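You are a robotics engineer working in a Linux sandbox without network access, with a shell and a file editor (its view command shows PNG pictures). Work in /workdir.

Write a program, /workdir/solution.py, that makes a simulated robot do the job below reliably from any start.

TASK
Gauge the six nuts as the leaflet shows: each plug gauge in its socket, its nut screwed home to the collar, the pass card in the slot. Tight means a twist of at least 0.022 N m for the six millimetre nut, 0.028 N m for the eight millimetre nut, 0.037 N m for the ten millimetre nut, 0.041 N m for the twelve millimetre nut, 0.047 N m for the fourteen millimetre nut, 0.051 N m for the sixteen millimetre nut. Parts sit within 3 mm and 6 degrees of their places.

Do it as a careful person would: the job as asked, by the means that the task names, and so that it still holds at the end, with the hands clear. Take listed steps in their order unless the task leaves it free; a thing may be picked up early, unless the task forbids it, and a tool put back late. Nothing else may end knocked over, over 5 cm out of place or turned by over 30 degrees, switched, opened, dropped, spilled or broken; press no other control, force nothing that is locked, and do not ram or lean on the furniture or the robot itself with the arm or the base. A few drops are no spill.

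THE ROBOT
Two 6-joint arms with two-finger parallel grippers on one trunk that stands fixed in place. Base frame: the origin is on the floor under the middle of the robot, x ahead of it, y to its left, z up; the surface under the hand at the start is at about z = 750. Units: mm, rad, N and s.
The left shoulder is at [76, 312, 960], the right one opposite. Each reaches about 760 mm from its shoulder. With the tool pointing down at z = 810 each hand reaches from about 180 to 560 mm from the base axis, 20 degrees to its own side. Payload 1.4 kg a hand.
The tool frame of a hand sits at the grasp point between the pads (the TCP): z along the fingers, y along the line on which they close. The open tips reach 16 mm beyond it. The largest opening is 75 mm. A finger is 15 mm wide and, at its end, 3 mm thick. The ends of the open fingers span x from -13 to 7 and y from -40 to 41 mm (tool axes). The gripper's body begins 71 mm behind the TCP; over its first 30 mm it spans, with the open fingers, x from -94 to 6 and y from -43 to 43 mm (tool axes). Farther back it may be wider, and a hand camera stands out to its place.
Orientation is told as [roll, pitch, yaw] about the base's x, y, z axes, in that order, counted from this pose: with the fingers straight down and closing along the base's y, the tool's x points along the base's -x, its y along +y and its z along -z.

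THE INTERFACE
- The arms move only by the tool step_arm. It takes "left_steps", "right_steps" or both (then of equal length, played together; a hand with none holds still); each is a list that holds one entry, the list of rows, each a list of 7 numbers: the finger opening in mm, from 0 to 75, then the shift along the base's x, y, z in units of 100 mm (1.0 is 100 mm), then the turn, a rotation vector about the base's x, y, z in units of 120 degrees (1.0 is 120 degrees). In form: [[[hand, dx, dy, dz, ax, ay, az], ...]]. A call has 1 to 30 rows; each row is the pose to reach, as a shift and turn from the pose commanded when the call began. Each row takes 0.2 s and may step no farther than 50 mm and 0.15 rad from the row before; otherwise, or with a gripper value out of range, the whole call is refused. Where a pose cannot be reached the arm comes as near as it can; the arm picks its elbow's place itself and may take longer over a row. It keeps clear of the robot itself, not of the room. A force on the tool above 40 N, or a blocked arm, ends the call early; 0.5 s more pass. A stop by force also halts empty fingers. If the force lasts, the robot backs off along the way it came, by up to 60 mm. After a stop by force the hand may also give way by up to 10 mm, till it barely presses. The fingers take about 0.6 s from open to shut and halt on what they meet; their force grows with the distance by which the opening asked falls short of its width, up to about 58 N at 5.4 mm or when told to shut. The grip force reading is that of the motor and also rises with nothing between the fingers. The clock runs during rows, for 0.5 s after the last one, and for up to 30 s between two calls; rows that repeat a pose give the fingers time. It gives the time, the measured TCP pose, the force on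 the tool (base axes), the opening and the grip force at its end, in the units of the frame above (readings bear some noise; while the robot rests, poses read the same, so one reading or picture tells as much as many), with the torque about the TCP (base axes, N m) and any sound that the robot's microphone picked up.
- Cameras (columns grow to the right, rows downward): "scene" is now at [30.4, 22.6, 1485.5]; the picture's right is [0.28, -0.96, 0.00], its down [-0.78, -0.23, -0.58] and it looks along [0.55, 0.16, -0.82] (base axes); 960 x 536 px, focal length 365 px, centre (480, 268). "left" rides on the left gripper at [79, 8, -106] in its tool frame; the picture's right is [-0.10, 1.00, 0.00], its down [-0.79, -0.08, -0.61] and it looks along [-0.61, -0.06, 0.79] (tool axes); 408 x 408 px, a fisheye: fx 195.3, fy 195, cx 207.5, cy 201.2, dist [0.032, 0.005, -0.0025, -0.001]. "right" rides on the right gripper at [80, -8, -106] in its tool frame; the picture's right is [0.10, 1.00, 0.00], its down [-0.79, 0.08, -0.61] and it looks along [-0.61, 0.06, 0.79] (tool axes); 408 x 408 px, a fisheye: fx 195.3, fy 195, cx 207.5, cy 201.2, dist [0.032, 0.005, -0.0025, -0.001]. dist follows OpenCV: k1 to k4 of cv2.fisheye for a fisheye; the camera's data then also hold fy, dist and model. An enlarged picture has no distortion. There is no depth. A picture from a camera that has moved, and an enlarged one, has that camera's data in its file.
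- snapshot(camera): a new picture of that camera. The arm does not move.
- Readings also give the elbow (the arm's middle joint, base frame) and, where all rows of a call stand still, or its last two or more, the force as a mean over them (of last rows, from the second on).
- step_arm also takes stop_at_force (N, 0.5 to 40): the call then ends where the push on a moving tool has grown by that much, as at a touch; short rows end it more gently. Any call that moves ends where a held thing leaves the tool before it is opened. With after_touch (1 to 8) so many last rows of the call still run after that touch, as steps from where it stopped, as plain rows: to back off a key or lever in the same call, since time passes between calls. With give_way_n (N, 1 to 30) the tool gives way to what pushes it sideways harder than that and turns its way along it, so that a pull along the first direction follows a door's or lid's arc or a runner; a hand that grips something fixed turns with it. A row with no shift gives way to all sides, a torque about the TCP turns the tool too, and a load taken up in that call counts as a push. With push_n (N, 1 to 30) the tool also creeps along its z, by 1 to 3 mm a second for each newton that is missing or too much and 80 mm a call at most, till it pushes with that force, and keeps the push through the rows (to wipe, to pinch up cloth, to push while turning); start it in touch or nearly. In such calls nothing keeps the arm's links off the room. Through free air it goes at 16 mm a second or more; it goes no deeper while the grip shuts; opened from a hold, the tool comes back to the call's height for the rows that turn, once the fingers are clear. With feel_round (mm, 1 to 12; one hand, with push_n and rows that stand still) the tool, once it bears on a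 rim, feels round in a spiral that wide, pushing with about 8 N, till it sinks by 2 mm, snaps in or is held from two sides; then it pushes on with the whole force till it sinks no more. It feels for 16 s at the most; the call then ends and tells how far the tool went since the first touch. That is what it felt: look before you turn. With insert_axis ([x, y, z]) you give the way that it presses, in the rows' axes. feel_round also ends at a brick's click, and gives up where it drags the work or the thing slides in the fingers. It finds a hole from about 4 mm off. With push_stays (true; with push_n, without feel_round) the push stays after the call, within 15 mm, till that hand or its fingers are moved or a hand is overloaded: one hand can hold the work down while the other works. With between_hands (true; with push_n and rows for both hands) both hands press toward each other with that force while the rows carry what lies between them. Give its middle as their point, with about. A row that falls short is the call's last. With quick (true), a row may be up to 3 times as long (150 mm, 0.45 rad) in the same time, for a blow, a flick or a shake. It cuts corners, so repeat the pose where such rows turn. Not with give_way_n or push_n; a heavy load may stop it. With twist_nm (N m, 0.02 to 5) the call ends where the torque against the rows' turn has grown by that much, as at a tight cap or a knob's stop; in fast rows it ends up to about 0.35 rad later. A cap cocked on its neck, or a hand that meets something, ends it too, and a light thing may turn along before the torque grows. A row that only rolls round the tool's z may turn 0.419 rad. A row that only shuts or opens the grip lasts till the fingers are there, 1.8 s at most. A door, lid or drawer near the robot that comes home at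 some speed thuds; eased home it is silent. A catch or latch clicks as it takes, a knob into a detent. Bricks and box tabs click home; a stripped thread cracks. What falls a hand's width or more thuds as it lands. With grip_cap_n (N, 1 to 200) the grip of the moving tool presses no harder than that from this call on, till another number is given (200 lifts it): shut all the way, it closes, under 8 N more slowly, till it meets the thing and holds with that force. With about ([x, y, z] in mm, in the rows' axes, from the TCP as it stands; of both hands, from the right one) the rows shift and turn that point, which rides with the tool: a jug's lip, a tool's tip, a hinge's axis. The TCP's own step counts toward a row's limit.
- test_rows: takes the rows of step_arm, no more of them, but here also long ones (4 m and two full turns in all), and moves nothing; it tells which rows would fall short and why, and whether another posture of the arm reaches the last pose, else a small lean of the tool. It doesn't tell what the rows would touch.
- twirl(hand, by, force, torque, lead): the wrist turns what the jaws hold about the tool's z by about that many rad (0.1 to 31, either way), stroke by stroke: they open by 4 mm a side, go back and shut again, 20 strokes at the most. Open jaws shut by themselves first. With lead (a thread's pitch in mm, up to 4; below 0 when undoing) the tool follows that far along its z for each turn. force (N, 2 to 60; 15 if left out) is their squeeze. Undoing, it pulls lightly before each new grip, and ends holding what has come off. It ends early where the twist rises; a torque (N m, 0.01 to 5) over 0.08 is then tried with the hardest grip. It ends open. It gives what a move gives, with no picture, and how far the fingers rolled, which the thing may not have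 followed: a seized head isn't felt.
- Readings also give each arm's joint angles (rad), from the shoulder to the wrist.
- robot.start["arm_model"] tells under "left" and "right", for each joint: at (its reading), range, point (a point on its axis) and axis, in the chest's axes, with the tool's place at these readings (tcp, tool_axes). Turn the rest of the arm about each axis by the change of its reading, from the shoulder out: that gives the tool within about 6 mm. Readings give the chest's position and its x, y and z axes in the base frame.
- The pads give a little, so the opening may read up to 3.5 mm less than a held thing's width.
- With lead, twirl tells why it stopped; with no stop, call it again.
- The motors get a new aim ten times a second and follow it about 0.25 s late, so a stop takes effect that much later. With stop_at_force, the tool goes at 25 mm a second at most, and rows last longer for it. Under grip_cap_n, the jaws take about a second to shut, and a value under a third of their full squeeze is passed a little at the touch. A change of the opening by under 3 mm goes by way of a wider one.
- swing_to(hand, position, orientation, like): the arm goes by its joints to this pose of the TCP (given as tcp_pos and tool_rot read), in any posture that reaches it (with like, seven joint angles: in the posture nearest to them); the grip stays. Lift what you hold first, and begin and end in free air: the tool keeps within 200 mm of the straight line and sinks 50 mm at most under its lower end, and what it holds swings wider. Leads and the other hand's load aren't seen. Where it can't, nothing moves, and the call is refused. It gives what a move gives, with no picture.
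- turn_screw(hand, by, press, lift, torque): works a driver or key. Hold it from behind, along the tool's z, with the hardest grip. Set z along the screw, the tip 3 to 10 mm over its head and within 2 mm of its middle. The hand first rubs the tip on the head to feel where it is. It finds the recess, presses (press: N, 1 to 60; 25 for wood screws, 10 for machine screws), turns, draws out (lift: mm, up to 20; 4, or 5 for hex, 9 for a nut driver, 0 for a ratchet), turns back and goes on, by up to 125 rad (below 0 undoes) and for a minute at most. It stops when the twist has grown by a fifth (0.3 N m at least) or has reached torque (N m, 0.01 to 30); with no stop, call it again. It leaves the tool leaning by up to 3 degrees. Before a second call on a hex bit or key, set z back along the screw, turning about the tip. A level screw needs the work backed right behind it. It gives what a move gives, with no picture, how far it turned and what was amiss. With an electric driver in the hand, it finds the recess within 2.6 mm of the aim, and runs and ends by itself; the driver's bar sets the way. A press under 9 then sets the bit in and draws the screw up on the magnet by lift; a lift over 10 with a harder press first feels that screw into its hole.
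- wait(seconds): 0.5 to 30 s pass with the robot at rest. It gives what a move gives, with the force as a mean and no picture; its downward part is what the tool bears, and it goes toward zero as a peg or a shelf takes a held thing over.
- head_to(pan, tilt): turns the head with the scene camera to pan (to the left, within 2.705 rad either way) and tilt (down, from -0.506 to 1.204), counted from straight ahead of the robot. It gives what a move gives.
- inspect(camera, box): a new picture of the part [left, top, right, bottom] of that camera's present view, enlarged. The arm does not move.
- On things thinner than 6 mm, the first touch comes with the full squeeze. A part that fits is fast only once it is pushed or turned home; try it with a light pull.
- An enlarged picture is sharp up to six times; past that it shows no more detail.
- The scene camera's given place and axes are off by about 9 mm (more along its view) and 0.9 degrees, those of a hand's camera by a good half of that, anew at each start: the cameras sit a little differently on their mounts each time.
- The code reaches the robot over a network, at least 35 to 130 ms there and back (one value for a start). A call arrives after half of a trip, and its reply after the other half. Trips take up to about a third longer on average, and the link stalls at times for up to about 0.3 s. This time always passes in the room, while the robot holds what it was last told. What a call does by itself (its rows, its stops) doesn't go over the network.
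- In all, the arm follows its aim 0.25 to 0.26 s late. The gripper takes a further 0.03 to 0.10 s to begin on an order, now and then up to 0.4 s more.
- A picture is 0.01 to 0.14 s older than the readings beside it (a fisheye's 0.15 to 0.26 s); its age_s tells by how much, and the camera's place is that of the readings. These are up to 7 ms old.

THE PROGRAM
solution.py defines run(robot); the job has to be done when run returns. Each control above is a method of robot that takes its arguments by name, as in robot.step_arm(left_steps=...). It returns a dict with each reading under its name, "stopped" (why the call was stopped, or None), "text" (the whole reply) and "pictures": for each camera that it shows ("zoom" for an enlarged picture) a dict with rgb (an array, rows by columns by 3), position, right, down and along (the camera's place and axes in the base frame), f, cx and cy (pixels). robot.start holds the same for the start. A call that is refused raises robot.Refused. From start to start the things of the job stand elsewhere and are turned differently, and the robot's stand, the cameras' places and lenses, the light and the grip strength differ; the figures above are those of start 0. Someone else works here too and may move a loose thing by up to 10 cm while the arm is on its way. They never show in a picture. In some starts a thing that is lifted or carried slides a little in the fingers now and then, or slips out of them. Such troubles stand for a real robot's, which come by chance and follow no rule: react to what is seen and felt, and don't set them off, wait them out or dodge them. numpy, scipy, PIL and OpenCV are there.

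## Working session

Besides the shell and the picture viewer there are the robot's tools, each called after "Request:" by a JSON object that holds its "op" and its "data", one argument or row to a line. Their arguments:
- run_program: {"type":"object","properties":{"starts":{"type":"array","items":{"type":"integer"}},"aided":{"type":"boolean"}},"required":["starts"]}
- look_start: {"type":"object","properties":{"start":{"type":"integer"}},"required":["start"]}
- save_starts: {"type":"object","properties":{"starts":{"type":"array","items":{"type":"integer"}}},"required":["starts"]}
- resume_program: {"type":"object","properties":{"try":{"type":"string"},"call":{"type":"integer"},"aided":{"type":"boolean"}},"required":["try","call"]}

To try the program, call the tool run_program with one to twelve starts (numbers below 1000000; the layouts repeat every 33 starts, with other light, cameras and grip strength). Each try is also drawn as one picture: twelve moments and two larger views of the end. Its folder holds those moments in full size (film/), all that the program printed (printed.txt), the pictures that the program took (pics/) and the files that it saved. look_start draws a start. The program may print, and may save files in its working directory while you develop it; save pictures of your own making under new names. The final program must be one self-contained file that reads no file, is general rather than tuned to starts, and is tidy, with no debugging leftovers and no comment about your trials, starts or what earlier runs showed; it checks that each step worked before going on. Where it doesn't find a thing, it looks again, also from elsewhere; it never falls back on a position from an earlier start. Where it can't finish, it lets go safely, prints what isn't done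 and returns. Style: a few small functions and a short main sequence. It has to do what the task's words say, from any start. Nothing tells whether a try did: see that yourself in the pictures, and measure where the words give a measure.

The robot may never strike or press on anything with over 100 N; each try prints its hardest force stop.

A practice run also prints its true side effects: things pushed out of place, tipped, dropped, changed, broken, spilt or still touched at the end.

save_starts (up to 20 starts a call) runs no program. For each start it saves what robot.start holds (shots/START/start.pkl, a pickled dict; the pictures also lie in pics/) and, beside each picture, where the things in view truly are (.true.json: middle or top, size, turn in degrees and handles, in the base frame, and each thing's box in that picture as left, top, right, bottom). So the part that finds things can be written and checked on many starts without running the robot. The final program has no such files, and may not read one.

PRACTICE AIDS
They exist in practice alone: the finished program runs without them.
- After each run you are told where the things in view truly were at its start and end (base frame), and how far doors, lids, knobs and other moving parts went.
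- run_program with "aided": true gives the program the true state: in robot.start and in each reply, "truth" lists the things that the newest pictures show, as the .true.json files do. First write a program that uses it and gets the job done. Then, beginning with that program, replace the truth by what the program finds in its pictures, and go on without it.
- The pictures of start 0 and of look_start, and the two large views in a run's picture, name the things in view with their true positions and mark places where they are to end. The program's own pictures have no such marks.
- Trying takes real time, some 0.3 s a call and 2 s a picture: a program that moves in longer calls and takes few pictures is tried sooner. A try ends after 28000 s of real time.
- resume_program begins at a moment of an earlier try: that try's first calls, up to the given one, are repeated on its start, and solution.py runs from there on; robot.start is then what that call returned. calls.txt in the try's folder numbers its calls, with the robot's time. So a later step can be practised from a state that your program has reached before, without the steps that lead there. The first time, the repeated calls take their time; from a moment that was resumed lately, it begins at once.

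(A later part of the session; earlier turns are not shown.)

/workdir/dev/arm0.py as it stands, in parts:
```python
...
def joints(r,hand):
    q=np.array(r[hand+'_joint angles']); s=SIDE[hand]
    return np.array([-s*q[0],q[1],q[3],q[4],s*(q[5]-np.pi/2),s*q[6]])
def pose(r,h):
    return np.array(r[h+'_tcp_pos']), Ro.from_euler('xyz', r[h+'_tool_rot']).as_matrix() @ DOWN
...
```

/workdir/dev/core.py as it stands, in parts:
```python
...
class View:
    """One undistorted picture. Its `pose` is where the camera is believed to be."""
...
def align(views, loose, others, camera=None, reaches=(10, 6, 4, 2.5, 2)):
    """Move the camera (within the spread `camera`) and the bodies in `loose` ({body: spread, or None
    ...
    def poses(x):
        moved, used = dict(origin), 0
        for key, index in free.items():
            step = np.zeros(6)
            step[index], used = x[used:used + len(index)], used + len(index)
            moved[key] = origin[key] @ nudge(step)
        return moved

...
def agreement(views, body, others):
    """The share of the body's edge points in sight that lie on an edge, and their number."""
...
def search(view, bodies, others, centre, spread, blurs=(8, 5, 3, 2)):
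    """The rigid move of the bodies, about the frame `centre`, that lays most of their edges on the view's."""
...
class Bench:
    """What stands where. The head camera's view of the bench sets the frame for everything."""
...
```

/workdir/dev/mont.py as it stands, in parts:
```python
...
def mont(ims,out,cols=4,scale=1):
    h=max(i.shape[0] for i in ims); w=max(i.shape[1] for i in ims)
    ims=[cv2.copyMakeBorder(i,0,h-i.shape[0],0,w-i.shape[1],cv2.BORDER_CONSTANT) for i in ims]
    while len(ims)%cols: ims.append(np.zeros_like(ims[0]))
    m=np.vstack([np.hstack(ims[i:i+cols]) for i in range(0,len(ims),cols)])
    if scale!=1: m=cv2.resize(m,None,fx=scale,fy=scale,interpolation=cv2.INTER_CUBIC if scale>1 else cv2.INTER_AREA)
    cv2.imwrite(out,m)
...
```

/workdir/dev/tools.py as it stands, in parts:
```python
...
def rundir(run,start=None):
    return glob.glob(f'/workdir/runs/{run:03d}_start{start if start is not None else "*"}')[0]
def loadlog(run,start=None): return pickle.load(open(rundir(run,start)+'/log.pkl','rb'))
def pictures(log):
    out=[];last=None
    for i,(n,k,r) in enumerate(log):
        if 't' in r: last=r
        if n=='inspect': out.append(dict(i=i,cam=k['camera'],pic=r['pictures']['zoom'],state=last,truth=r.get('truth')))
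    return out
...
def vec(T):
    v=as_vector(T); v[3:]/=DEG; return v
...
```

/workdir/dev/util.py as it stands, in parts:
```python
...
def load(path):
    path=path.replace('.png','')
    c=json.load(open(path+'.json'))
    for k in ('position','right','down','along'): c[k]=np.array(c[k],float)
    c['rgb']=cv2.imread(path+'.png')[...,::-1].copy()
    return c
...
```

```bash
cd /workdir; cat dev/p3_vision.py dev/p4_survey.py
```

```text
# ---------------------------------------------------------------- fitting shapes to pictures

class View:
    """One undistorted picture. Its `pose` is where the camera is believed to be."""

    def __init__(self, picture):
        self.pose = pose(picture["position"])
        axes = np.array([picture["right"], picture["down"], picture["along"]]).T
        self.pose[:3, :3] = Rotation.from_matrix(axes).as_matrix()
        self.focal, self.centre = picture["f"], np.array([picture["cx"], picture["cy"]]) - .5
        self.image = cv2.GaussianBlur(np.float32(picture["rgb"]), (0, 0), .7)
        self.size = np.array(self.image.shape[1::-1])

    def project(self, points):
        return points[..., :2] / np.maximum(points[..., 2:], 1) * self.focal + self.centre

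    def pixels(self, points):
        return self.project(apply(inv(self.pose), points))

    def colours(self, pixels):
        pixels = np.float32(pixels)
        return cv2.remap(self.image, pixels[..., 0], pixels[..., 1], cv2.INTER_LINEAR, borderMode=cv2.BORDER_REPLICATE)

    def inside(self, pixels, margin=3):
        return ((pixels > margin) & (pixels < self.size - 1 - margin)).all(-1)

    def nearest_edges(self, pixels, normals, reach):
        """How far along each normal the likeliest edge lies, and its contrast."""
        steps = np.arange(-reach - 2, reach + 2.1, .5)
        rays = pixels[:, None] + steps[:, None] * normals[:, None]
        profile = sum(self.colours(rays + k * normals[:, None, ::-1] * (-1, 1)) for k in (-1.2, 0, 1.2)) / 3
        slope, steps = norm(profile[:, 4:] - profile[:, :-4], axis=2) / 2, steps[3:-3]
        before, here, after = slope[:, :-2], slope[:, 1:-1], slope[:, 2:]
        merit = (here >= before) * (here > after) * here / (here + 15) * np.exp(-.85 * (steps / reach) ** 2)
        best = np.arange(len(pixels)), merit.argmax(1)
        between = .25 * (before - after)[best] / np.minimum((before + after - 2 * here)[best], -1e-6)
        found = merit[best] > 0
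        return np.where(found, steps[best[1]] + between, 0), found * here[best]

    def edge_maps(self, blur):
        """For eight directions, how near each pixel is to an edge that faces that way."""
        gx, gy = (cv2.Sobel(self.image, cv2.CV_32F, *order) / 8 for order in ((1, 0), (0, 1)))
        xx, xy, yy = (gx * gx).sum(2), (gx * gy).sum(2), (gy * gy).sum(2)
        disc = cv2.getStructuringElement(cv2.MORPH_ELLIPSE, (2 * int(blur) + 1,) * 2)
        maps = []
        for c, s in np.float32([(np.cos(a), np.sin(a)) for a in np.arange(8) * np.pi / 8]):
            power = xx * c * c + 2 * xy * c * s + yy * s * s
            strength = (power / (xx + yy + 1e-3)) ** 4 * power / (power + 25)
            maps.append(cv2.GaussianBlur(cv2.dilate(strength, disc), (0, 0), blur))
        return np.array(maps) - np.mean(maps, 0)


def hidden(points, eye, body, margin):
    """Which sight lines pass through the body, grown by the margin."""
    to_body = inv(body.pose)
    points, eye = apply(to_body, points), apply(to_body, eye)
    blocked = np.zeros(len(points), bool)
    for planes in body.planes:
        start = points @ planes[:, :3].T + planes[:, 3] - margin
        rate = (eye - points) @ planes[:, :3].T + 1e-9
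        enter = np.where(rate < 0, -start / rate, 0).max(1).clip(0)
        blocked |= enter < np.where(rate > 0, -start / rate, 1).min(1).clip(None, 1)
    return blocked


def visible_edges(view, body, others, margin=0):
    """Pairs of neighbouring points on the body's edges in sight, in the body's frame."""
    eye = view.pose[:3, 3]
    local, along = body.outline(eye)
    points = apply(body.pose, local)
    keep = view.inside(view.pixels(points), 3 - margin) & (apply(inv(view.pose), points)[:, 2] > 30)
    keep[keep] = ~hidden(points[keep], eye, body, -.15)
    for other in others:
        if other is not body and other.pose is not None:
            keep[keep] = ~hidden(points[keep], eye, other, -.3 if other.name in ("holder", "tray", "fixture") else 1)
    return local[keep], local[keep] + .1 * along[keep]


def match_edges(view, body, others, reach):
    """The body's edge points in sight, with the pixel, normal and weight of the edge found for each."""
    local, ahead = visible_edges(view, body, others)
    if not len(local):
        return local, np.zeros((0, 2)), np.zeros((0, 2)), np.zeros(0)
    pixels = view.pixels(apply(body.pose, local))
    normals = unit(view.pixels(apply(body.pose, ahead)) - pixels)[:, ::-1] * (1, -1)
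    offset, contrast = view.nearest_edges(pixels, normals, reach)
    return local, pixels + offset[:, None] * normals, normals, (contrast > 2) * contrast / (contrast + 8)


def align(views, loose, others, camera=None, reaches=(10, 6, 4, 2.5, 2)):
    """Move the camera (within the spread `camera`) and the bodies in `loose` ({body: spread, or None
    to hold it}) till their edges lie on those in the views, which all share one camera pose."""
    spreads = {key: np.array(s, float) for key, s in [("camera", camera), *loose.items()] if s is not None}
    free = {key: np.flatnonzero(s) for key, s in spreads.items()}
    origin = {"camera": views[0].pose, **{body: body.pose for body in loose}}
    spread = np.concatenate([spreads[key][free[key]] for key in free])

    def poses(x):
        moved, used = dict(origin), 0
        for key, index in free.items():
            step = np.zeros(6)
            step[index], used = x[used:used + len(index)], used + len(index)
            moved[key] = origin[key] @ nudge(step)
        return moved

    def misfit(x):
        moved = poses(x)
        to_camera = inv(moved["camera"])
        return np.concatenate([((view.project(apply(to_camera @ moved[body], local)) - found) * normals).sum(1) * weight
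                               for view, body, (local, found, normals, weight) in matches])

    x = np.zeros(len(spread))
    for reach in reaches:
        matches = [(view, body, match_edges(view, body, others, reach)) for view in views for body in loose]
        x = solve(misfit, x, spread, reach / 4)
        moved = poses(x)
        for view in views:
            view.pose = moved["camera"]
        for body in loose:
            body.pose = moved[body]


def agreement(views, body, others):
    """The share of the body's edge points in sight that lie on an edge, and their number."""
    hits = []
    for view in views:
        local, found, _, weight = match_edges(view, body, others, 3)
        hits += list((norm(view.pixels(apply(body.pose, local)) - found, axis=1) < 1.2) & (weight > 0))
    return sum(hits) / max(len(hits), 1), len(hits)


def search(view, bodies, others, centre, spread, blurs=(8, 5, 3, 2)):
    """The rigid move of the bodies, about the frame `centre`, that lays most of their edges on the view's."""
    pairs = [[apply(inv(centre) @ body.pose, p) for p in visible_edges(view, body, others, 40)] for body in bodies]
    points, ahead = (np.vstack(p) for p in zip(*pairs))
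    chosen = RANDOM.permutation(len(points))[:200]
    to_camera, moves = inv(view.pose) @ centre, np.zeros((1, 6))
    for blur, scale, count in zip(blurs, (1, .3, .12, .05), (4000, 2000, 1500, 1000)):
        moves = moves[RANDOM.integers(len(moves), size=count)] + RANDOM.normal(size=(count, 6)) * spread * scale
        turns = (to_camera[:3, :3] @ Rotation.from_rotvec(moves[:, 3:]).as_matrix()).transpose(0, 2, 1)
        a, b = (view.project(p[chosen] @ turns + apply(to_camera, moves[:, None, :3])) for p in (points, ahead))
        facing = np.round(np.arctan2(a[..., 0] - b[..., 0], b[..., 1] - a[..., 1]) * 8 / np.pi).astype(int) % 8
        column, row = np.clip(np.round(a), 0, view.size - 1).astype(int).transpose(2, 0, 1)
        score = (view.edge_maps(blur)[facing, row, column] * view.inside(a, 0)).sum(1)
        moves = moves[np.argsort(-score)[:30]]
    return centre @ nudge(moves[0]) @ inv(centre)


# ---------------------------------------------------------------- finding the things from the head

class Trouble(Exception):
    """A step did not work."""


ON_TABLE = (5, 5, 0, 0, 0, .05)
IN_HOLE = (.7, .7, 0, .012, .012, .05)
BENCH_GREEN = (35, 110, 90)
LOOKS = {"fixture": ((220, 130), (140, 140, 140), FIXTURE_TOP),
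         "holder": ((110, 220), (215, 160, 100), HOLDER_TOP),
         "tray": ((146, 206), (235, 230, 220), 12)}


def top_view(view, height, step=4):
    """The bench as seen from straight above, with the x and y of each pixel."""
    grid = np.stack(np.meshgrid(np.arange(130., 830, step), np.arange(-750., 550, step), indexing="ij"), -1)
    points = np.dstack([grid, np.full(grid.shape[:2], TABLE + height)])
    pixels = view.pixels(points)
    return np.where(view.inside(pixels)[..., None], view.colours(pixels), np.float32(BENCH_GREEN)), grid


def likely_places(view, name, step=4):
    """Poses at which a slab of the thing's size and colour stands out from the bench, best first."""
    (width, length), colour, height = LOOKS[name]
    image, grid = top_view(view, height, step)
    half = 36
    offsets = np.stack(np.meshgrid(*[np.arange(-half, half + 1.) * step] * 2, indexing="ij"), -1)
    green = image[..., 1] - np.maximum(image[..., 0], image[..., 2] * .9)
    bench = cv2.GaussianBlur(np.float32(green > .08 * image[..., 1]), (0, 0), 1)
    tint = unit(image + 1) - unit(np.float32(colour))
    alike = np.exp(-(tint ** 2).sum(2) / .03) * np.minimum(image.mean(2) / np.mean(colour) * 1.6, 1) * (1 - bench)
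    scores = []
    for angle in np.arange(0, 180, 5) * DEG:
        outside = (np.abs(offsets @ spin(angle)[:2, :2]) - (width / 2, length / 2)).max(2)
        slab, border = np.float32(outside < 0), np.float32((outside > 0) & (outside < 20))
        scores.append(cv2.filter2D(np.float32(alike), -1, slab / slab.sum() - .7 * border / border.sum()))
    score, angles, places = np.max(scores, 0), np.argmax(scores, 0) * 5 * DEG, []
    for _ in range(4):
        best = np.unravel_index(score.argmax(), score.shape)
        places.append(pose((*grid[best], TABLE), (0, 0, angles[best])))
        score[norm(grid - grid[best], axis=2) < 100] = -1
    return places


class Bench:
    """What stands where. The head camera's view of the bench sets the frame for everything."""

    def __init__(self, robot):
        self.robot, self.correction = robot, np.eye(4)
        self.fixture, self.holder, self.tray, self.card = make_fixture(), make_holder(), make_tray(), make_card()
        self.gauges = {size: make_gauge(size) for size in SIZES}
        self.nuts = {size: make_nut(size) for size in SIZES}
        self.in_holder = {self.card: CARD_HOLE, **{self.gauges[size]: HOLES[size] for size in SIZES}}
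        self.on_tray = list(self.nuts.values())
        self.things = [self.fixture, self.holder, self.tray, self.card, *self.gauges.values(), *self.on_tray]
        self.wide = None

    def view(self, reply, name):
        view = View(reply["pictures"][name])
        view.pose = self.correction @ view.pose
        return view

    def look(self):
        self.wide = self.view(self.robot.snapshot(camera="scene"), "scene")

    def close_up(self, points):
        pixels = self.wide.pixels(points)
        low, high = (np.clip(p, 0, self.wide.size) for p in (pixels.min(0) - 6, pixels.max(0) + 6))
        if (high - low).min() < 5:
            raise Trouble("a thing lies outside the head camera's view")
        return self.view(self.robot.inspect(camera="scene", box=[*map(float, low), *map(float, high)]), "zoom")

    def put(self, base, place):
        base.pose = place
        if base is self.holder:
            for part, hole in self.in_holder.items():
                part.pose = place @ pose((*hole, HOLE_FLOOR))

    def find(self, base):
        """Find the fixture, the holder or the tray. Returns a close view of it."""
        width, length = LOOKS[base.name][0]
        for place in likely_places(self.wide, base.name):
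            view = self.close_up(apply(place, prism(rectangle(width, length, 0), 70)))
            trials = []
            for way_round in (place, place @ spin(np.pi)):
                self.put(base, way_round)
                group = [base, *self.in_holder] if base is self.holder else [base]
                self.put(base, search(view, group, self.things, base.pose, (5, 5, 5, 0, 0, .05), (6, 4, 3, 2)) @ base.pose)
                align([view], {base: (3, 3, 10, .02, .02, .03)}, self.things)
                self.put(base, base.pose)
                trials.append((np.mean([agreement([view], body, self.things)[0] for body in group[:1] + group]), base.pose))
            quality, found = max(trials, key=lambda trial: trial[0])
            if quality > .5:
                eye, top = view.pose[:3, 3], found[:3, 3]
                on_table = eye + (top - eye) * (TABLE - eye[2]) / (top[2] - eye[2])
                self.put(base, pose(on_table, (0, 0, heading_of(found))))
                return view
        base.pose = None
        raise Trouble(f"the {base.name} was not found")

    def survey(self):
        """Find everything, and level the head camera by the things that stand on the bench."""
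        self.look()
        bases = (self.fixture, self.holder, self.tray)
        views = [self.find(base) for base in bases]
        before = views[0].pose
        align(views, dict.fromkeys(bases, (20, 20, 0, 0, 0, .03)), self.things, (9, 9, 9, .015, .015, .015), (12, 8, 5, 3, 2))
        self.correction = views[0].pose @ inv(before) @ self.correction
        self.put(self.holder, self.holder.pose)
        align(views[1:2], dict.fromkeys(self.in_holder, IN_HOLE), self.things, reaches=(4, 2.5, 2))
        self.find_nuts(views[2])

    def find_nuts(self, view):
        """Tell the standing nuts apart by fitting each size to each dark bore over the tray."""
        eye = view.pose[:3, 3]
        grey = view.image.mean(2)
        dark = np.uint8(grey < .42 * cv2.dilate(grey, np.ones((25, 25))))
        _, _, boxes, centres = cv2.connectedComponentsWithStats(cv2.morphologyEx(dark, cv2.MORPH_OPEN, np.ones((3, 3))))
        others = [thing for thing in self.things if thing not in self.on_tray]
        trials = []
        for (_, _, width, _, _), centre in zip(boxes[1:], centres[1:]):
            ray = view.pose[:3, :3] @ (*((centre - view.centre) / view.focal), 1)
            for size, nut in self.nuts.items():
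                depth = (TABLE + TRAY_FLOOR + 3 * size - eye[2]) / ray[2]
                foot = eye + ray * depth - (0, 0, 3 * size)
                fits = .6 < width * depth / view.focal / size < 1.5
                if nut in self.on_tray and fits and (np.abs(apply(inv(self.tray.pose), foot)[:2]) < (70, 100)).all():
                    for angle in np.arange(4) * 15 * DEG:
                        nut.pose = pose(foot, (0, 0, angle))
                        align([view], {nut: (1.5, 1.5, 0, 0, 0, .2)}, others, reaches=(4, 2.5, 2))
                        trials.append((agreement([view], nut, others)[0], nut, nut.pose))
        found = {}
        for quality, nut, place in sorted(trials, key=lambda trial: -trial[0]):
            top = view.pixels(apply(place, (0, 0, nut.corners[:, 2].max())))
            if quality > .45 and nut not in found and all(norm(top - other[1]) > 10 for other in found.values()):
                found[nut] = place, top
        for nut in self.on_tray:
            nut.pose = found[nut][0] if nut in found else None
        if found:
            align([view], dict.fromkeys(found, (1, 1, 0, 0, 0, .1)), self.things, reaches=(3, 2, 2))
```

```bash
cd /workdir; cat dev/arm0.py dev/tools.py dev/mont.py solution.py
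```

```text
import numpy as np, pickle, time
from scipy.spatial.transform import Rotation as Ro
np.set_printoptions(precision=2, suppress=True, linewidth=200)
DOWN = np.diag([-1., 1, -1])
def rot(v): return Ro.from_rotvec(v).as_matrix()
def rotvec(R): return Ro.from_matrix(R).as_rotvec()
def Rz(a): return rot([0,0,a])
def Ry(a): return rot([0,a,0])
def Rx(a): return rot([a,0,0])
def attitude(heading, tilt): return Rz(heading) @ Ry(-tilt) @ DOWN
SIDE={'left':1,'right':-1}
# own joint convention: yaw, shoulder, elbow, pitch, wrist yaw, roll
LO=np.array([-2.5,-1.536,0.035,-1.536,-1.536,-2.059]); HI=np.array([2.5,2.059,3.054,1.536,1.536,2.059])
def ik(hand,p,R):
    W=p+R@[-44,0,-166.3]-[60,300*SIDE[hand],960]
    yaw=np.arctan2(W[1],W[0])
    pitch,wy,roll=Ro.from_matrix(Rz(-yaw)@R@DOWN).as_euler('YXZ')
    r=np.hypot(W[0],W[1])-20+74*np.sin(pitch); z=W[2]+74*np.cos(pitch)
    d=np.hypot(r,z); a,b=264.,252.24
    if d>a+b: return None
    sh=np.pi/2-np.arctan2(z,r)-np.arccos((a*a+d*d-b*b)/(2*a*d))
    el=np.pi-np.arccos((a*a+b*b-d*d)/(2*a*b))+np.arctan2(60,245)
    return np.array([yaw,sh,el,pitch+np.pi-sh-el,wy,roll])
def fk(hand,q):
    yaw,sh,el,wp,wy,roll=q
    R=Rz(yaw); p=np.array([60,300*SIDE[hand],960.])+R@[20,0,0]
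    R=R@Ry(sh); p=p+R@[0,0,264]
    R=R@Ry(el-np.pi/2); p=p+R@[245,0,60]
    R=R@Ry(wp-np.pi/2); p=p+R@[0,0,-74]
    R=R@Rx(wy)@Rz(roll)@DOWN
    return p+R@[44,0,166.3],R
def joints(r,hand):
    q=np.array(r[hand+'_joint angles']); s=SIDE[hand]
    return np.array([-s*q[0],q[1],q[3],q[4],s*(q[5]-np.pi/2),s*q[6]])
def pose(r,h):
    return np.array(r[h+'_tcp_pos']), Ro.from_euler('xyz', r[h+'_tool_rot']).as_matrix() @ DOWN
class Log:
    def __init__(s,robot): s.robot=robot; s.log=[('start',{},robot.start)]; s.last=robot.start; s.start=robot.start; s.Refused=robot.Refused
    def __getattr__(s,n):
        def f(**k):
            r=getattr(s.robot,n)(**k); s.log.append((n,k,r))
            if 't' in r: s.last=r
            return r
        return f
    def save(s): pickle.dump(s.log,open('log.pkl','wb'))
def rows_to(p0,R0,path,gap):
    return [[gap,*((p-p0)/100),*(rotvec(R@R0.T)/np.radians(120))] for p,R in path]
def goto(rb,h,p,R,gap,joint=False,hold=1,step=30,**k):
    p0,R0=pose(rb.last,h); p=np.array(p,float)
    w=rotvec(R@R0.T)
    n=int(max(1,np.ceil(np.linalg.norm(p-p0)/step),np.ceil(np.linalg.norm(w)/.12)))
    path=[(p0+(p-p0)*t,rot(w*t)@R0) for t in np.arange(1,n+1)/n]
    path+=[path[-1]]*hold
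    while path:
        seg,path=path[:30],path[30:]
        r=rb.step_arm(**{h+'_steps':[rows_to(p0,R0,seg,gap)]},**k)
        p0,R0=seg[-1]
        if r['stopped'] or 'out of reach' in r['text']: print('   !!',r['stopped'],[l for l in r['text'].split('\n') if 'reach' in l])
    return r
def err(rb,h,p,R):
    p0,R0=pose(rb.last,h); return p0-p, np.degrees(rotvec(R0@R.T))
def box_of(cam,P,half):
    d=np.array(P)-cam['position']; v=np.array([d@cam['right'],d@cam['down'],d@cam['along']])
    if cam.get('model')=='fisheye':
        th=np.arctan2(np.hypot(v[0],v[1]),v[2]); u=v[:2]/np.hypot(v[0],v[1])*th*(1+.032*th**2)*cam['f']
    else: u=v[:2]/v[2]*cam['f']
    u=u+[cam['cx'],cam['cy']]
    H,W=cam['rgb'].shape[:2]
    return [float(max(0,u[0]-half*W/H)),float(max(0,u[1]-half)),float(min(W,u[0]+half*W/H)),float(min(H,u[1]+half))]
if __name__=='__main__':
    for i in (0,1):
        s=pickle.load(open(f'../shots/{i}/start.pkl','rb'))
        for h in SIDE:
            q=joints(s,h); p,R=fk(h,q); print(p-pose(s,h)[0],rotvec(R@pose(s,h)[1].T)*57, ik(h,p,R)-q)
    for th in (0,15,25,30,35,40,45,50):
        out=[]
        for z in (770,810,850,880,920):
            row=[]
            for dh in (0,30,60):
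                ok=[r for r in range(200,760,2) if (q:=ik('left',np.array([60+r,300,z]),attitude(np.radians(dh),np.radians(th)))) is not None and (q>LO+.03).all() and (q<HI-.03).all() and q[2]>0.24+.3]
                row.append(max(ok) if ok else 0)
            out.append(row)
        print(th,out)
import pickle, glob, time, cv2, numpy as np
import core
from core import *
from mont import mont
np.set_printoptions(precision=2, suppress=True, linewidth=200)
def rundir(run,start=None):
    return glob.glob(f'/workdir/runs/{run:03d}_start{start if start is not None else "*"}')[0]
def loadlog(run,start=None): return pickle.load(open(rundir(run,start)+'/log.pkl','rb'))
def pictures(log):
    out=[];last=None
    for i,(n,k,r) in enumerate(log):
        if 't' in r: last=r
        if n=='inspect': out.append(dict(i=i,cam=k['camera'],pic=r['pictures']['zoom'],state=last,truth=r.get('truth')))
    return out
def draw(view,bodies,others=(),scale=2,flip=False):
    im=cv2.resize(view.image[...,::-1].clip(0,255).astype(np.uint8),None,fx=scale,fy=scale,interpolation=cv2.INTER_CUBIC)
    for b in bodies:
        if b.pose is None: continue
        local,found,n,w=match_edges(view,b,others,3)
        px=view.pixels(apply(b.pose,local)); ok=(norm(px-found,axis=1)<1.2)&(w>0)
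        for p,o in zip((px+.5)*scale-.5,ok):
            cv2.circle(im,(int(round(p[0]*16)),int(round(p[1]*16))),12,(0,255,0) if o else (255,0,255),-1,cv2.LINE_AA,4)
    return im[::-1,::-1].copy() if flip else im
def vec(T):
    v=as_vector(T); v[3:]/=DEG; return v
NAMES=dict(zip(SIZES,('white','yellow','red','green','blue','purple')))
WORDS=dict(zip(SIZES,('six','eight','ten','twelve','fourteen','sixteen')))
import sys,cv2,numpy as np,glob,os
def mont(ims,out,cols=4,scale=1):
    h=max(i.shape[0] for i in ims); w=max(i.shape[1] for i in ims)
    ims=[cv2.copyMakeBorder(i,0,h-i.shape[0],0,w-i.shape[1],cv2.BORDER_CONSTANT) for i in ims]
    while len(ims)%cols: ims.append(np.zeros_like(ims[0]))
    m=np.vstack([np.hstack(ims[i:i+cols]) for i in range(0,len(ims),cols)])
    if scale!=1: m=cv2.resize(m,None,fx=scale,fy=scale,interpolation=cv2.INTER_CUBIC if scale>1 else cv2.INTER_AREA)
    cv2.imwrite(out,m)
if __name__=='__main__':
    run=sys.argv[1]; cols=int(sys.argv[2]); scale=float(sys.argv[3])
    d=glob.glob(f'/workdir/runs/{int(run):03d}_*')[0]
    ims=[]
    for n in sys.argv[4:]:
        f=glob.glob(f'{d}/pics/{int(n):03d}_*.png')[0]
        im=cv2.imread(f); cv2.putText(im,n,(2,12),0,.45,(0,255,255),1); ims.append(im)
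    mont(ims,'/workdir/pics/a.png',cols,scale)
import sys; sys.path.insert(0,'/workdir/dev')
from arm0 import Log, goto, attitude, SIDE, ik, LO, HI
import arm0
from tools import *
def run(robot):
    rb=Log(robot)
    try: main(rb)
    finally: rb.save()
def main(rb):
    rng=np.random.default_rng(1)
    for h in SIDE:
        goto(rb,h,[190,480*SIDE[h],1000],attitude(0,0),75)
    rb.head_to(pan=-0.12,tilt=1.0)
    b=Bench(rb); b.survey()
    pickle.dump({t.name:t.pose for t in b.things},open('poses.pkl','wb'))
    print(vec(b.correction))
    for t in b.things: print(t.name, None if t.pose is None else vec(t.pose))
    for h in SIDE:
        goto(rb,h,[300,300*SIDE[h],1000],attitude(0,.3),75)
        c=apply(b.fixture.pose,(-50*SIDE[h]-10,-10,0))
        rad=np.arctan2(c[1]-300*SIDE[h],c[0]-60)
        seq=[(0,0,900,0,40),(0,0,880,-30,40),(0,0,880,0,40),(0,0,880,30,40),(0,0,880,0,40),(0,15,880,0,40),(0,0,880,0,40),(0,-15,880,0,40),(0,0,880,0,40),(0,0,865,0,40),(0,0,880,0,40),(-50,30,880,45,30),(-50,30,880,-45,30),(-80,60,890,0,15),(-20,0,930,0,45)]
        for i,(dx,dy,z,dh,th) in enumerate(seq):
            p=np.array([c[0]+dx,c[1]+dy*SIDE[h],z]); R=attitude(rad+dh*DEG,th*DEG)
            while (q:=ik(h,p,R)) is None or (q<LO+.03).any() or (q>HI-.03).any() or q[2]<.45: p[:2]-=5*np.array([np.cos(rad),np.sin(rad)])
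            goto(rb,h,p,R,(75,50,25,8)[i%4],hold=3)
            rb.inspect(camera=h,box=[95,45,315,265])
            if i<4 or i>10: rb.inspect(camera=h,box=[135,150,280,295])
        goto(rb,h,[300,300*SIDE[h],1000],attitude(0,.3),75)
        goto(rb,h,[190,480*SIDE[h],1000],attitude(0,0),75)
    print('ok')
```

View /workdir/start0/pics/000_scene.png

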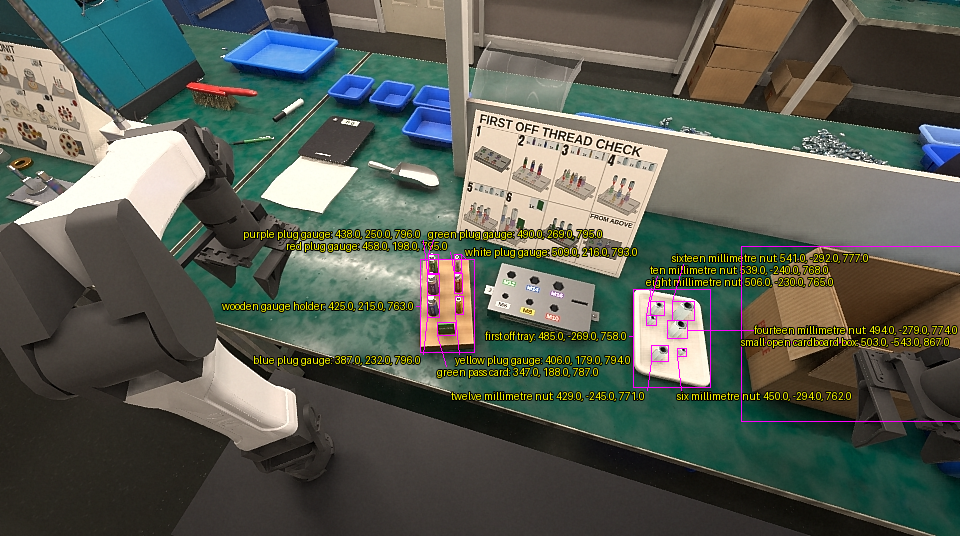

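```bash
cd /workdir; ls runs/006_start36 runs/006_start36/pics | head -80; ls pics; cat runs/006_start36/calls.txt | head -20
```

```text
runs/006_start36:
calls.txt
film
film.png
log.pkl
pics
poses.pkl
printed.txt
solution.py

runs/006_start36/pics:
000_left.json
000_left.png
000_right.json
000_right.png
000_scene.json
000_scene.png
005_scene.json
005_scene.png
006_zoom.json
006_zoom.png
007_zoom.json
007_zoom.png
008_zoom.json
008_zoom.png
009_zoom.json
009_zoom.png
013_zoom.json
013_zoom.png
014_zoom.json
014_zoom.png
017_zoom.json
017_zoom.png
018_zoom.json
018_zoom.png
020_zoom.json
020_zoom.png
021_zoom.json
021_zoom.png
023_zoom.json
023_zoom.png
024_zoom.json
024_zoom.png
027_zoom.json
027_zoom.png
029_zoom.json
029_zoom.png
031_zoom.json
031_zoom.png
033_zoom.json
033_zoom.png
036_zoom.json
036_zoom.png
038_zoom.json
038_zoom.png
040_zoom.json
040_zoom.png
043_zoom.json
043_zoom.png
044_zoom.json
044_zoom.png
046_zoom.json
046_zoom.png
047_zoom.json
047_zoom.png
050_zoom.json
050_zoom.png
051_zoom.json
051_zoom.png
053_zoom.json
053_zoom.png
054_zoom.json
054_zoom.png
061_zoom.json
061_zoom.png
062_zoom.json
062_zoom.png
064_zoom.json
064_zoom.png
065_zoom.json
a.png
b.png
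d0.png
d1.png
m0.png
m1.png
m2.png
1 1.6 s step_arm
2 4.1 s step_arm
3 5.2 s head_to
4 5.3 s snapshot
5 5.5 s inspect
6 6.5 s inspect
7 7.6 s inspect
8 8.6 s inspect
9 12.7 s step_arm
10 16.6 s step_arm
11 16.7 s inspect
12 16.8 s inspect
13 19.0 s step_arm
14 19.0 s inspect
15 19.1 s inspect
16 21.3 s step_arm
17 21.3 s inspect
18 21.4 s inspect
19 23.6 s step_arm
20 23.6 s inspect
```

```bash
cd /workdir; python3 - <<'E'
import sys; sys.path.insert(0,'dev')
from tools import *
log=loadlog(6,36); P=pictures(log)
ims=[]
for p in P:
    if p['cam']=='left' and len(ims)<8:
        im=p['pic']['rgb'][::-1,::-1,::-1].copy(); cv2.putText(im,f"{p['i']} {p['state']['left_finger_gap']}",(2,12),0,.45,(0,255,255),1); ims.append(im)
mont(ims,'pics/a.png',4,1)
E
```

```text
(no output)
```

View /workdir/pics/a.png

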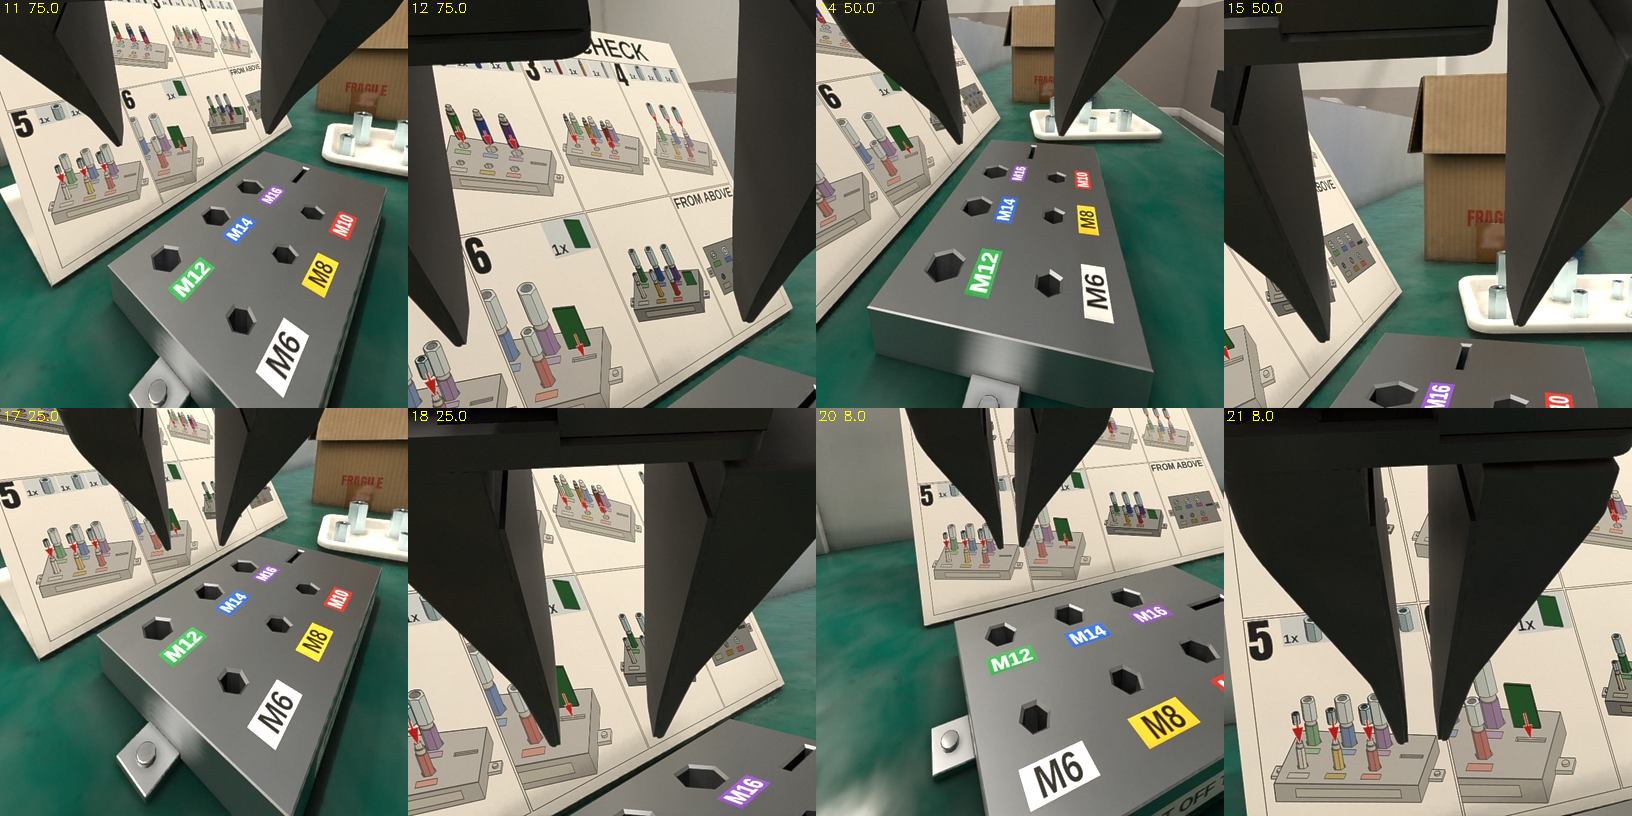

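```bash
cd /workdir; cat > dev/fix6.py <<'E'
import sys; sys.path.insert(0,'/workdir/dev')
from tools import *
import arm0
CAM=(10,10,10,.06,.06,.06)
out={}
for st in (36,38,41,43):
    log=loadlog(6,st); P=pictures(log); poses=pickle.load(open(rundir(6,st)+'/poses.pkl','rb'))
    b=Bench(None)
    for t in b.things: t.pose=poses[t.name]
    for h in ('left','right'):
        rows=[]
        for p in P:
            if p['cam']==h and log[p['i']][1]['box'][0]==95:
                v=View(p['pic']); read=v.pose.copy()
                B=[b.fixture]
                M=search(v,B,b.things,v.pose,[8,8,8,.05,.05,.05]); v.pose=inv(M)@v.pose
                align([v],{b.fixture:None},b.things,CAM)
                q,n=agreement([v],b.fixture,b.things)
                s=p['state']
                rows.append(dict(q=arm0.joints(s,h),read=read,true=v.pose,agree=q,n=n,tcp=arm0.pose(s,h),i=p['i']))
                d=inv(read)@v.pose
                print(st,h,p['i'],f'{q:.2f} {n}',vec(d),np.degrees(rows[-1]['q']).round(0))
        out[st,h]=rows
pickle.dump(out,open('/workdir/dev/fix6.pkl','wb'))
E
python3 dev/fix6.py > /tmp/o.txt; head -62 /tmp/o.txt; awk '$4<0.6' /tmp/o.txt
```

```text
36 left 11 0.85 355 [17.65 -4.21  6.56  3.45  0.29 -1.94] [-44.  33.  86.  21.   0.  -0.]
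36 left 14 0.78 364 [ 9.35 -5.32 -1.32  2.75  0.01 -3.26] [-41.  38.  82.  25. -21. -28.]
36 left 17 0.86 364 [16.61 -5.57  6.85  3.21  0.39 -1.82] [-44.  35.  89.  17.  -1.  -0.]
36 left 20 0.90 296 [18.11 -1.67 18.02  3.39  0.52 -0.37] [-49.  38.  82.  25.  21.  27.]
36 left 23 0.87 363 [15.   -5.55  7.2   3.23  0.18 -1.72] [-45.  35.  89.  17.   1.   1.]
36 left 25 0.86 364 [14.16 -5.35  7.12  3.17  0.21 -1.78] [-43.  33.  92.  16.  -1.  -1.]
36 left 27 0.87 361 [17.2  -5.    6.24  3.3   0.31 -1.89] [-44.  34.  90.  16.  -0.  -1.]
36 left 29 0.87 355 [17.66 -4.96  6.69  3.4   0.25 -1.84] [-46.  37.  85.  18.   1.   1.]
36 left 31 0.87 363 [15.29 -5.54  7.26  3.17  0.18 -1.74] [-45.  36.  88.  17.   0.   0.]
36 left 33 0.86 364 [15.14 -5.44  6.79  3.18  0.21 -1.71] [-45.  36.  90.  14.   0.   0.]
36 left 35 0.85 364 [14.84 -5.74  7.25  3.2   0.17 -1.75] [-45.  35.  89.  16.   0.   0.]
36 left 37 0.84 301 [15.74  3.84 24.68  3.22  1.05 -0.32] [-51.  35.  81.  43.  23.  47.]
36 left 40 0.79 364 [ 5.29 -7.27 -2.2   2.19 -0.24 -3.49] [-42.  34.  84.  40. -22. -43.]
36 left 43 0.60 364 [14.9  -4.24 13.1   2.54  0.65 -1.98] [-46.  33.  82.  50.   0.   1.]
36 left 46 0.88 349 [17.24 -5.76  6.36  3.38  0.29 -1.8 ] [-47.  26.  94.  16.   1.   1.]
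36 right 52 0.96 319 [ 7.73 -1.26 -2.56 -1.95 -0.78  1.35] [ 19.   6. 123.  10.  -0.   0.]
36 right 55 0.90 288 [11.98 -1.09 -4.45 -1.36 -0.57  2.17] [ 25.  12. 121.  14. -22. -29.]
36 right 58 0.93 334 [ 9.01 -1.25 -1.88 -1.91 -0.56  1.31] [ 19.   9. 125.   6.  -1.  -0.]
36 right 61 0.98 344 [ 5.13 -2.43 -1.53 -2.03 -1.42  0.25] [ 13.  11. 121.  13.  22.  29.]
36 right 64 0.94 329 [ 7.71 -1.76 -2.12 -1.93 -0.77  1.37] [ 18.   9. 126.   5.   1.   0.]
36 right 66 0.95 325 [ 8.6  -1.3  -2.13 -1.97 -0.58  1.29] [ 16.   8. 127.   6.   1.   2.]
36 right 68 0.94 333 [ 7.59 -1.43 -2.09 -1.94 -0.74  1.37] [ 19.   8. 126.   6.   0.   0.]
36 right 70 0.94 336 [ 7.89 -1.35 -2.09 -1.89 -0.7   1.4 ] [ 21.  10. 125.   6.  -1.  -2.]
36 right 72 0.95 331 [ 8.57 -1.3  -2.16 -1.92 -0.63  1.33] [ 19.   9. 125.   6.  -1.  -0.]
36 right 74 0.89 333 [ 8.93 -1.29 -1.99 -1.97 -0.57  1.31] [ 19.  10. 128.   1.  -0.  -0.]
36 right 76 0.92 337 [ 8.69 -1.49 -1.87 -1.93 -0.6   1.29] [ 19.   9. 126.   6.   0.   0.]
36 right 78 0.97 364 [ 2.02 -1.25 -1.06 -1.81 -1.38  0.03] [ 10.   8. 120.  33.  24.  49.]
36 right 81 0.88 257 [14.17 -0.47 -5.59 -1.01 -0.44  2.34] [ 22.   7. 122.  30. -22. -44.]
36 right 84 0.85 364 [ 9.33 -0.05 -0.6  -2.35 -0.96  1.14] [ 13.   6. 118.  41.   1.   6.]
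36 right 87 0.93 324 [ 7.91 -2.04 -2.42 -1.93 -0.72  1.34] [ 20.  -3. 128.  10.  -0.  -1.]
38 left 11 0.90 357 [-5.54 -5.99 -9.74  0.08  1.58  1.08] [-31.  34.  84.  21.   0.   0.]
38 left 14 0.85 364 [-11.39  -2.79  -4.67   0.87   1.43   1.31] [-27.  40.  79.  26. -21. -28.]
38 left 17 0.89 363 [-5.54 -5.94 -9.3   0.17  1.52  1.1 ] [-31.  37.  86.  17.  -0.  -0.]
38 left 20 0.94 313 [  0.29  -6.27 -11.4   -0.39   1.36   1.19] [-36.  39.  80.  26.  21.  28.]
38 left 23 0.89 364 [-7.19 -5.73 -9.28  0.17  1.36  1.21] [-32.  37.  86.  17.   1.   0.]
38 left 25 0.86 358 [-6.64 -5.88 -9.49  0.12  1.37  1.11] [-30.  35.  88.  17.  -1.  -1.]
38 left 27 0.90 362 [-5.63 -5.73 -9.51  0.1   1.56  1.12] [-31.  36.  86.  18.  -1.  -0.]
38 left 29 0.88 360 [-5.31 -5.42 -9.4   0.19  1.52  1.14] [-33.  38.  83.  19.   1.   1.]
38 left 31 0.89 364 [-7.12 -5.92 -9.36  0.13  1.36  1.15] [-31.  37.  85.  18.   0.   0.]
38 left 33 0.89 363 [-6.87 -5.68 -9.18  0.14  1.32  1.15] [-31.  37.  87.  15.   0.  -0.]
38 left 35 0.88 364 [-6.52 -6.   -9.41  0.14  1.42  1.14] [-31.  37.  87.  17.   0.  -0.]
38 left 37 0.87 299 [ 1.67 -7.84 -9.85 -0.74  1.27  0.89] [-35.  36.  80.  43.  22.  45.]
38 left 40 0.84 364 [-11.99  -1.83  -0.26   1.14   1.31   1.16] [-28.  36.  81.  42. -22. -45.]
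38 left 43 0.69 364 [-5.87 -8.65 -3.93 -0.16  1.32  0.75] [-30.  34.  80.  51.  -1.  -1.]
38 left 46 0.87 357 [-5.66 -5.49 -9.83  0.13  1.45  1.14] [-33.  27.  92.  17.   1.   1.]
38 right 52 0.96 344 [ 1.03 -8.01 -8.3  -1.04  1.72 -3.06] [26. 29. 93. 18. -1. -1.]
38 right 55 0.88 296 [ -3.15  -9.76 -11.08  -1.37   2.03  -2.24] [ 30.  34.  89.  22. -21. -27.]
38 right 58 0.93 354 [ 2.66 -8.81 -7.65 -1.06  1.9  -3.14] [26. 32. 94. 15. -0. -0.]
38 right 61 0.97 347 [ 4.7  -5.39 -2.72 -0.08  1.76 -3.79] [21. 34. 89. 23. 22. 28.]
38 right 64 0.95 352 [ 0.75 -8.52 -7.75 -1.    1.73 -3.08] [25. 31. 95. 14.  1.  0.]
38 right 66 0.95 354 [ 2.18 -8.1  -7.72 -1.04  1.92 -3.14] [24. 30. 97. 13.  1.  1.]
38 right 68 0.96 345 [ 1.05 -8.14 -7.94 -1.04  1.73 -3.08] [25. 30. 95. 14.  0.  0.]
38 right 70 0.94 352 [ 1.48 -8.23 -8.29 -1.02  1.83 -3.06] [28. 32. 93. 15. -1. -1.]
38 right 72 0.95 354 [ 2.57 -8.4  -7.82 -1.04  1.9  -3.14] [26. 32. 95. 14. -0. -0.]
38 right 74 0.93 351 [ 2.38 -8.15 -7.86 -1.1   1.91 -3.11] [26. 32. 96. 12. -0. -0.]
38 right 76 0.93 354 [ 2.17 -8.63 -7.69 -1.05  1.89 -3.12] [26. 31. 95. 14.  0.  0.]
38 right 78 0.97 364 [ 3.81 -4.69  0.66  0.38  1.54 -4.1 ] [21. 30. 90. 39. 23. 46.]
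38 right 81 0.87 268 [ -6.82 -11.32  -8.42  -1.36   2.3   -2.05] [ 29.  30.  92.  37. -21. -44.]
38 right 84 0.81 364 [  0.56 -11.58  -3.11  -1.06   1.6   -3.48] [23. 29. 88. 48.  0.  2.]
38 right 87 0.95 347 [ 0.93 -7.54 -8.43 -1.04  1.83 -2.98] [ 27.  21. 100.  14.  -0.  -1.]
41 left 11 0.87 356 [19.38 -5.3   0.65  3.55 -0.89 -3.27] [-35.  45.  67.  29.   0.  -0.]
41 left 14 0.82 364 [12.44 -6.68 -4.84  1.68 -1.   -4.81] [-32.  49.  63.  33. -21. -27.]
41 left 43 0.55 364 [19.43 -4.57  8.24  2.15 -1.59 -3.67] [-35.  44.  64.  57.  -1.  -1.]
```

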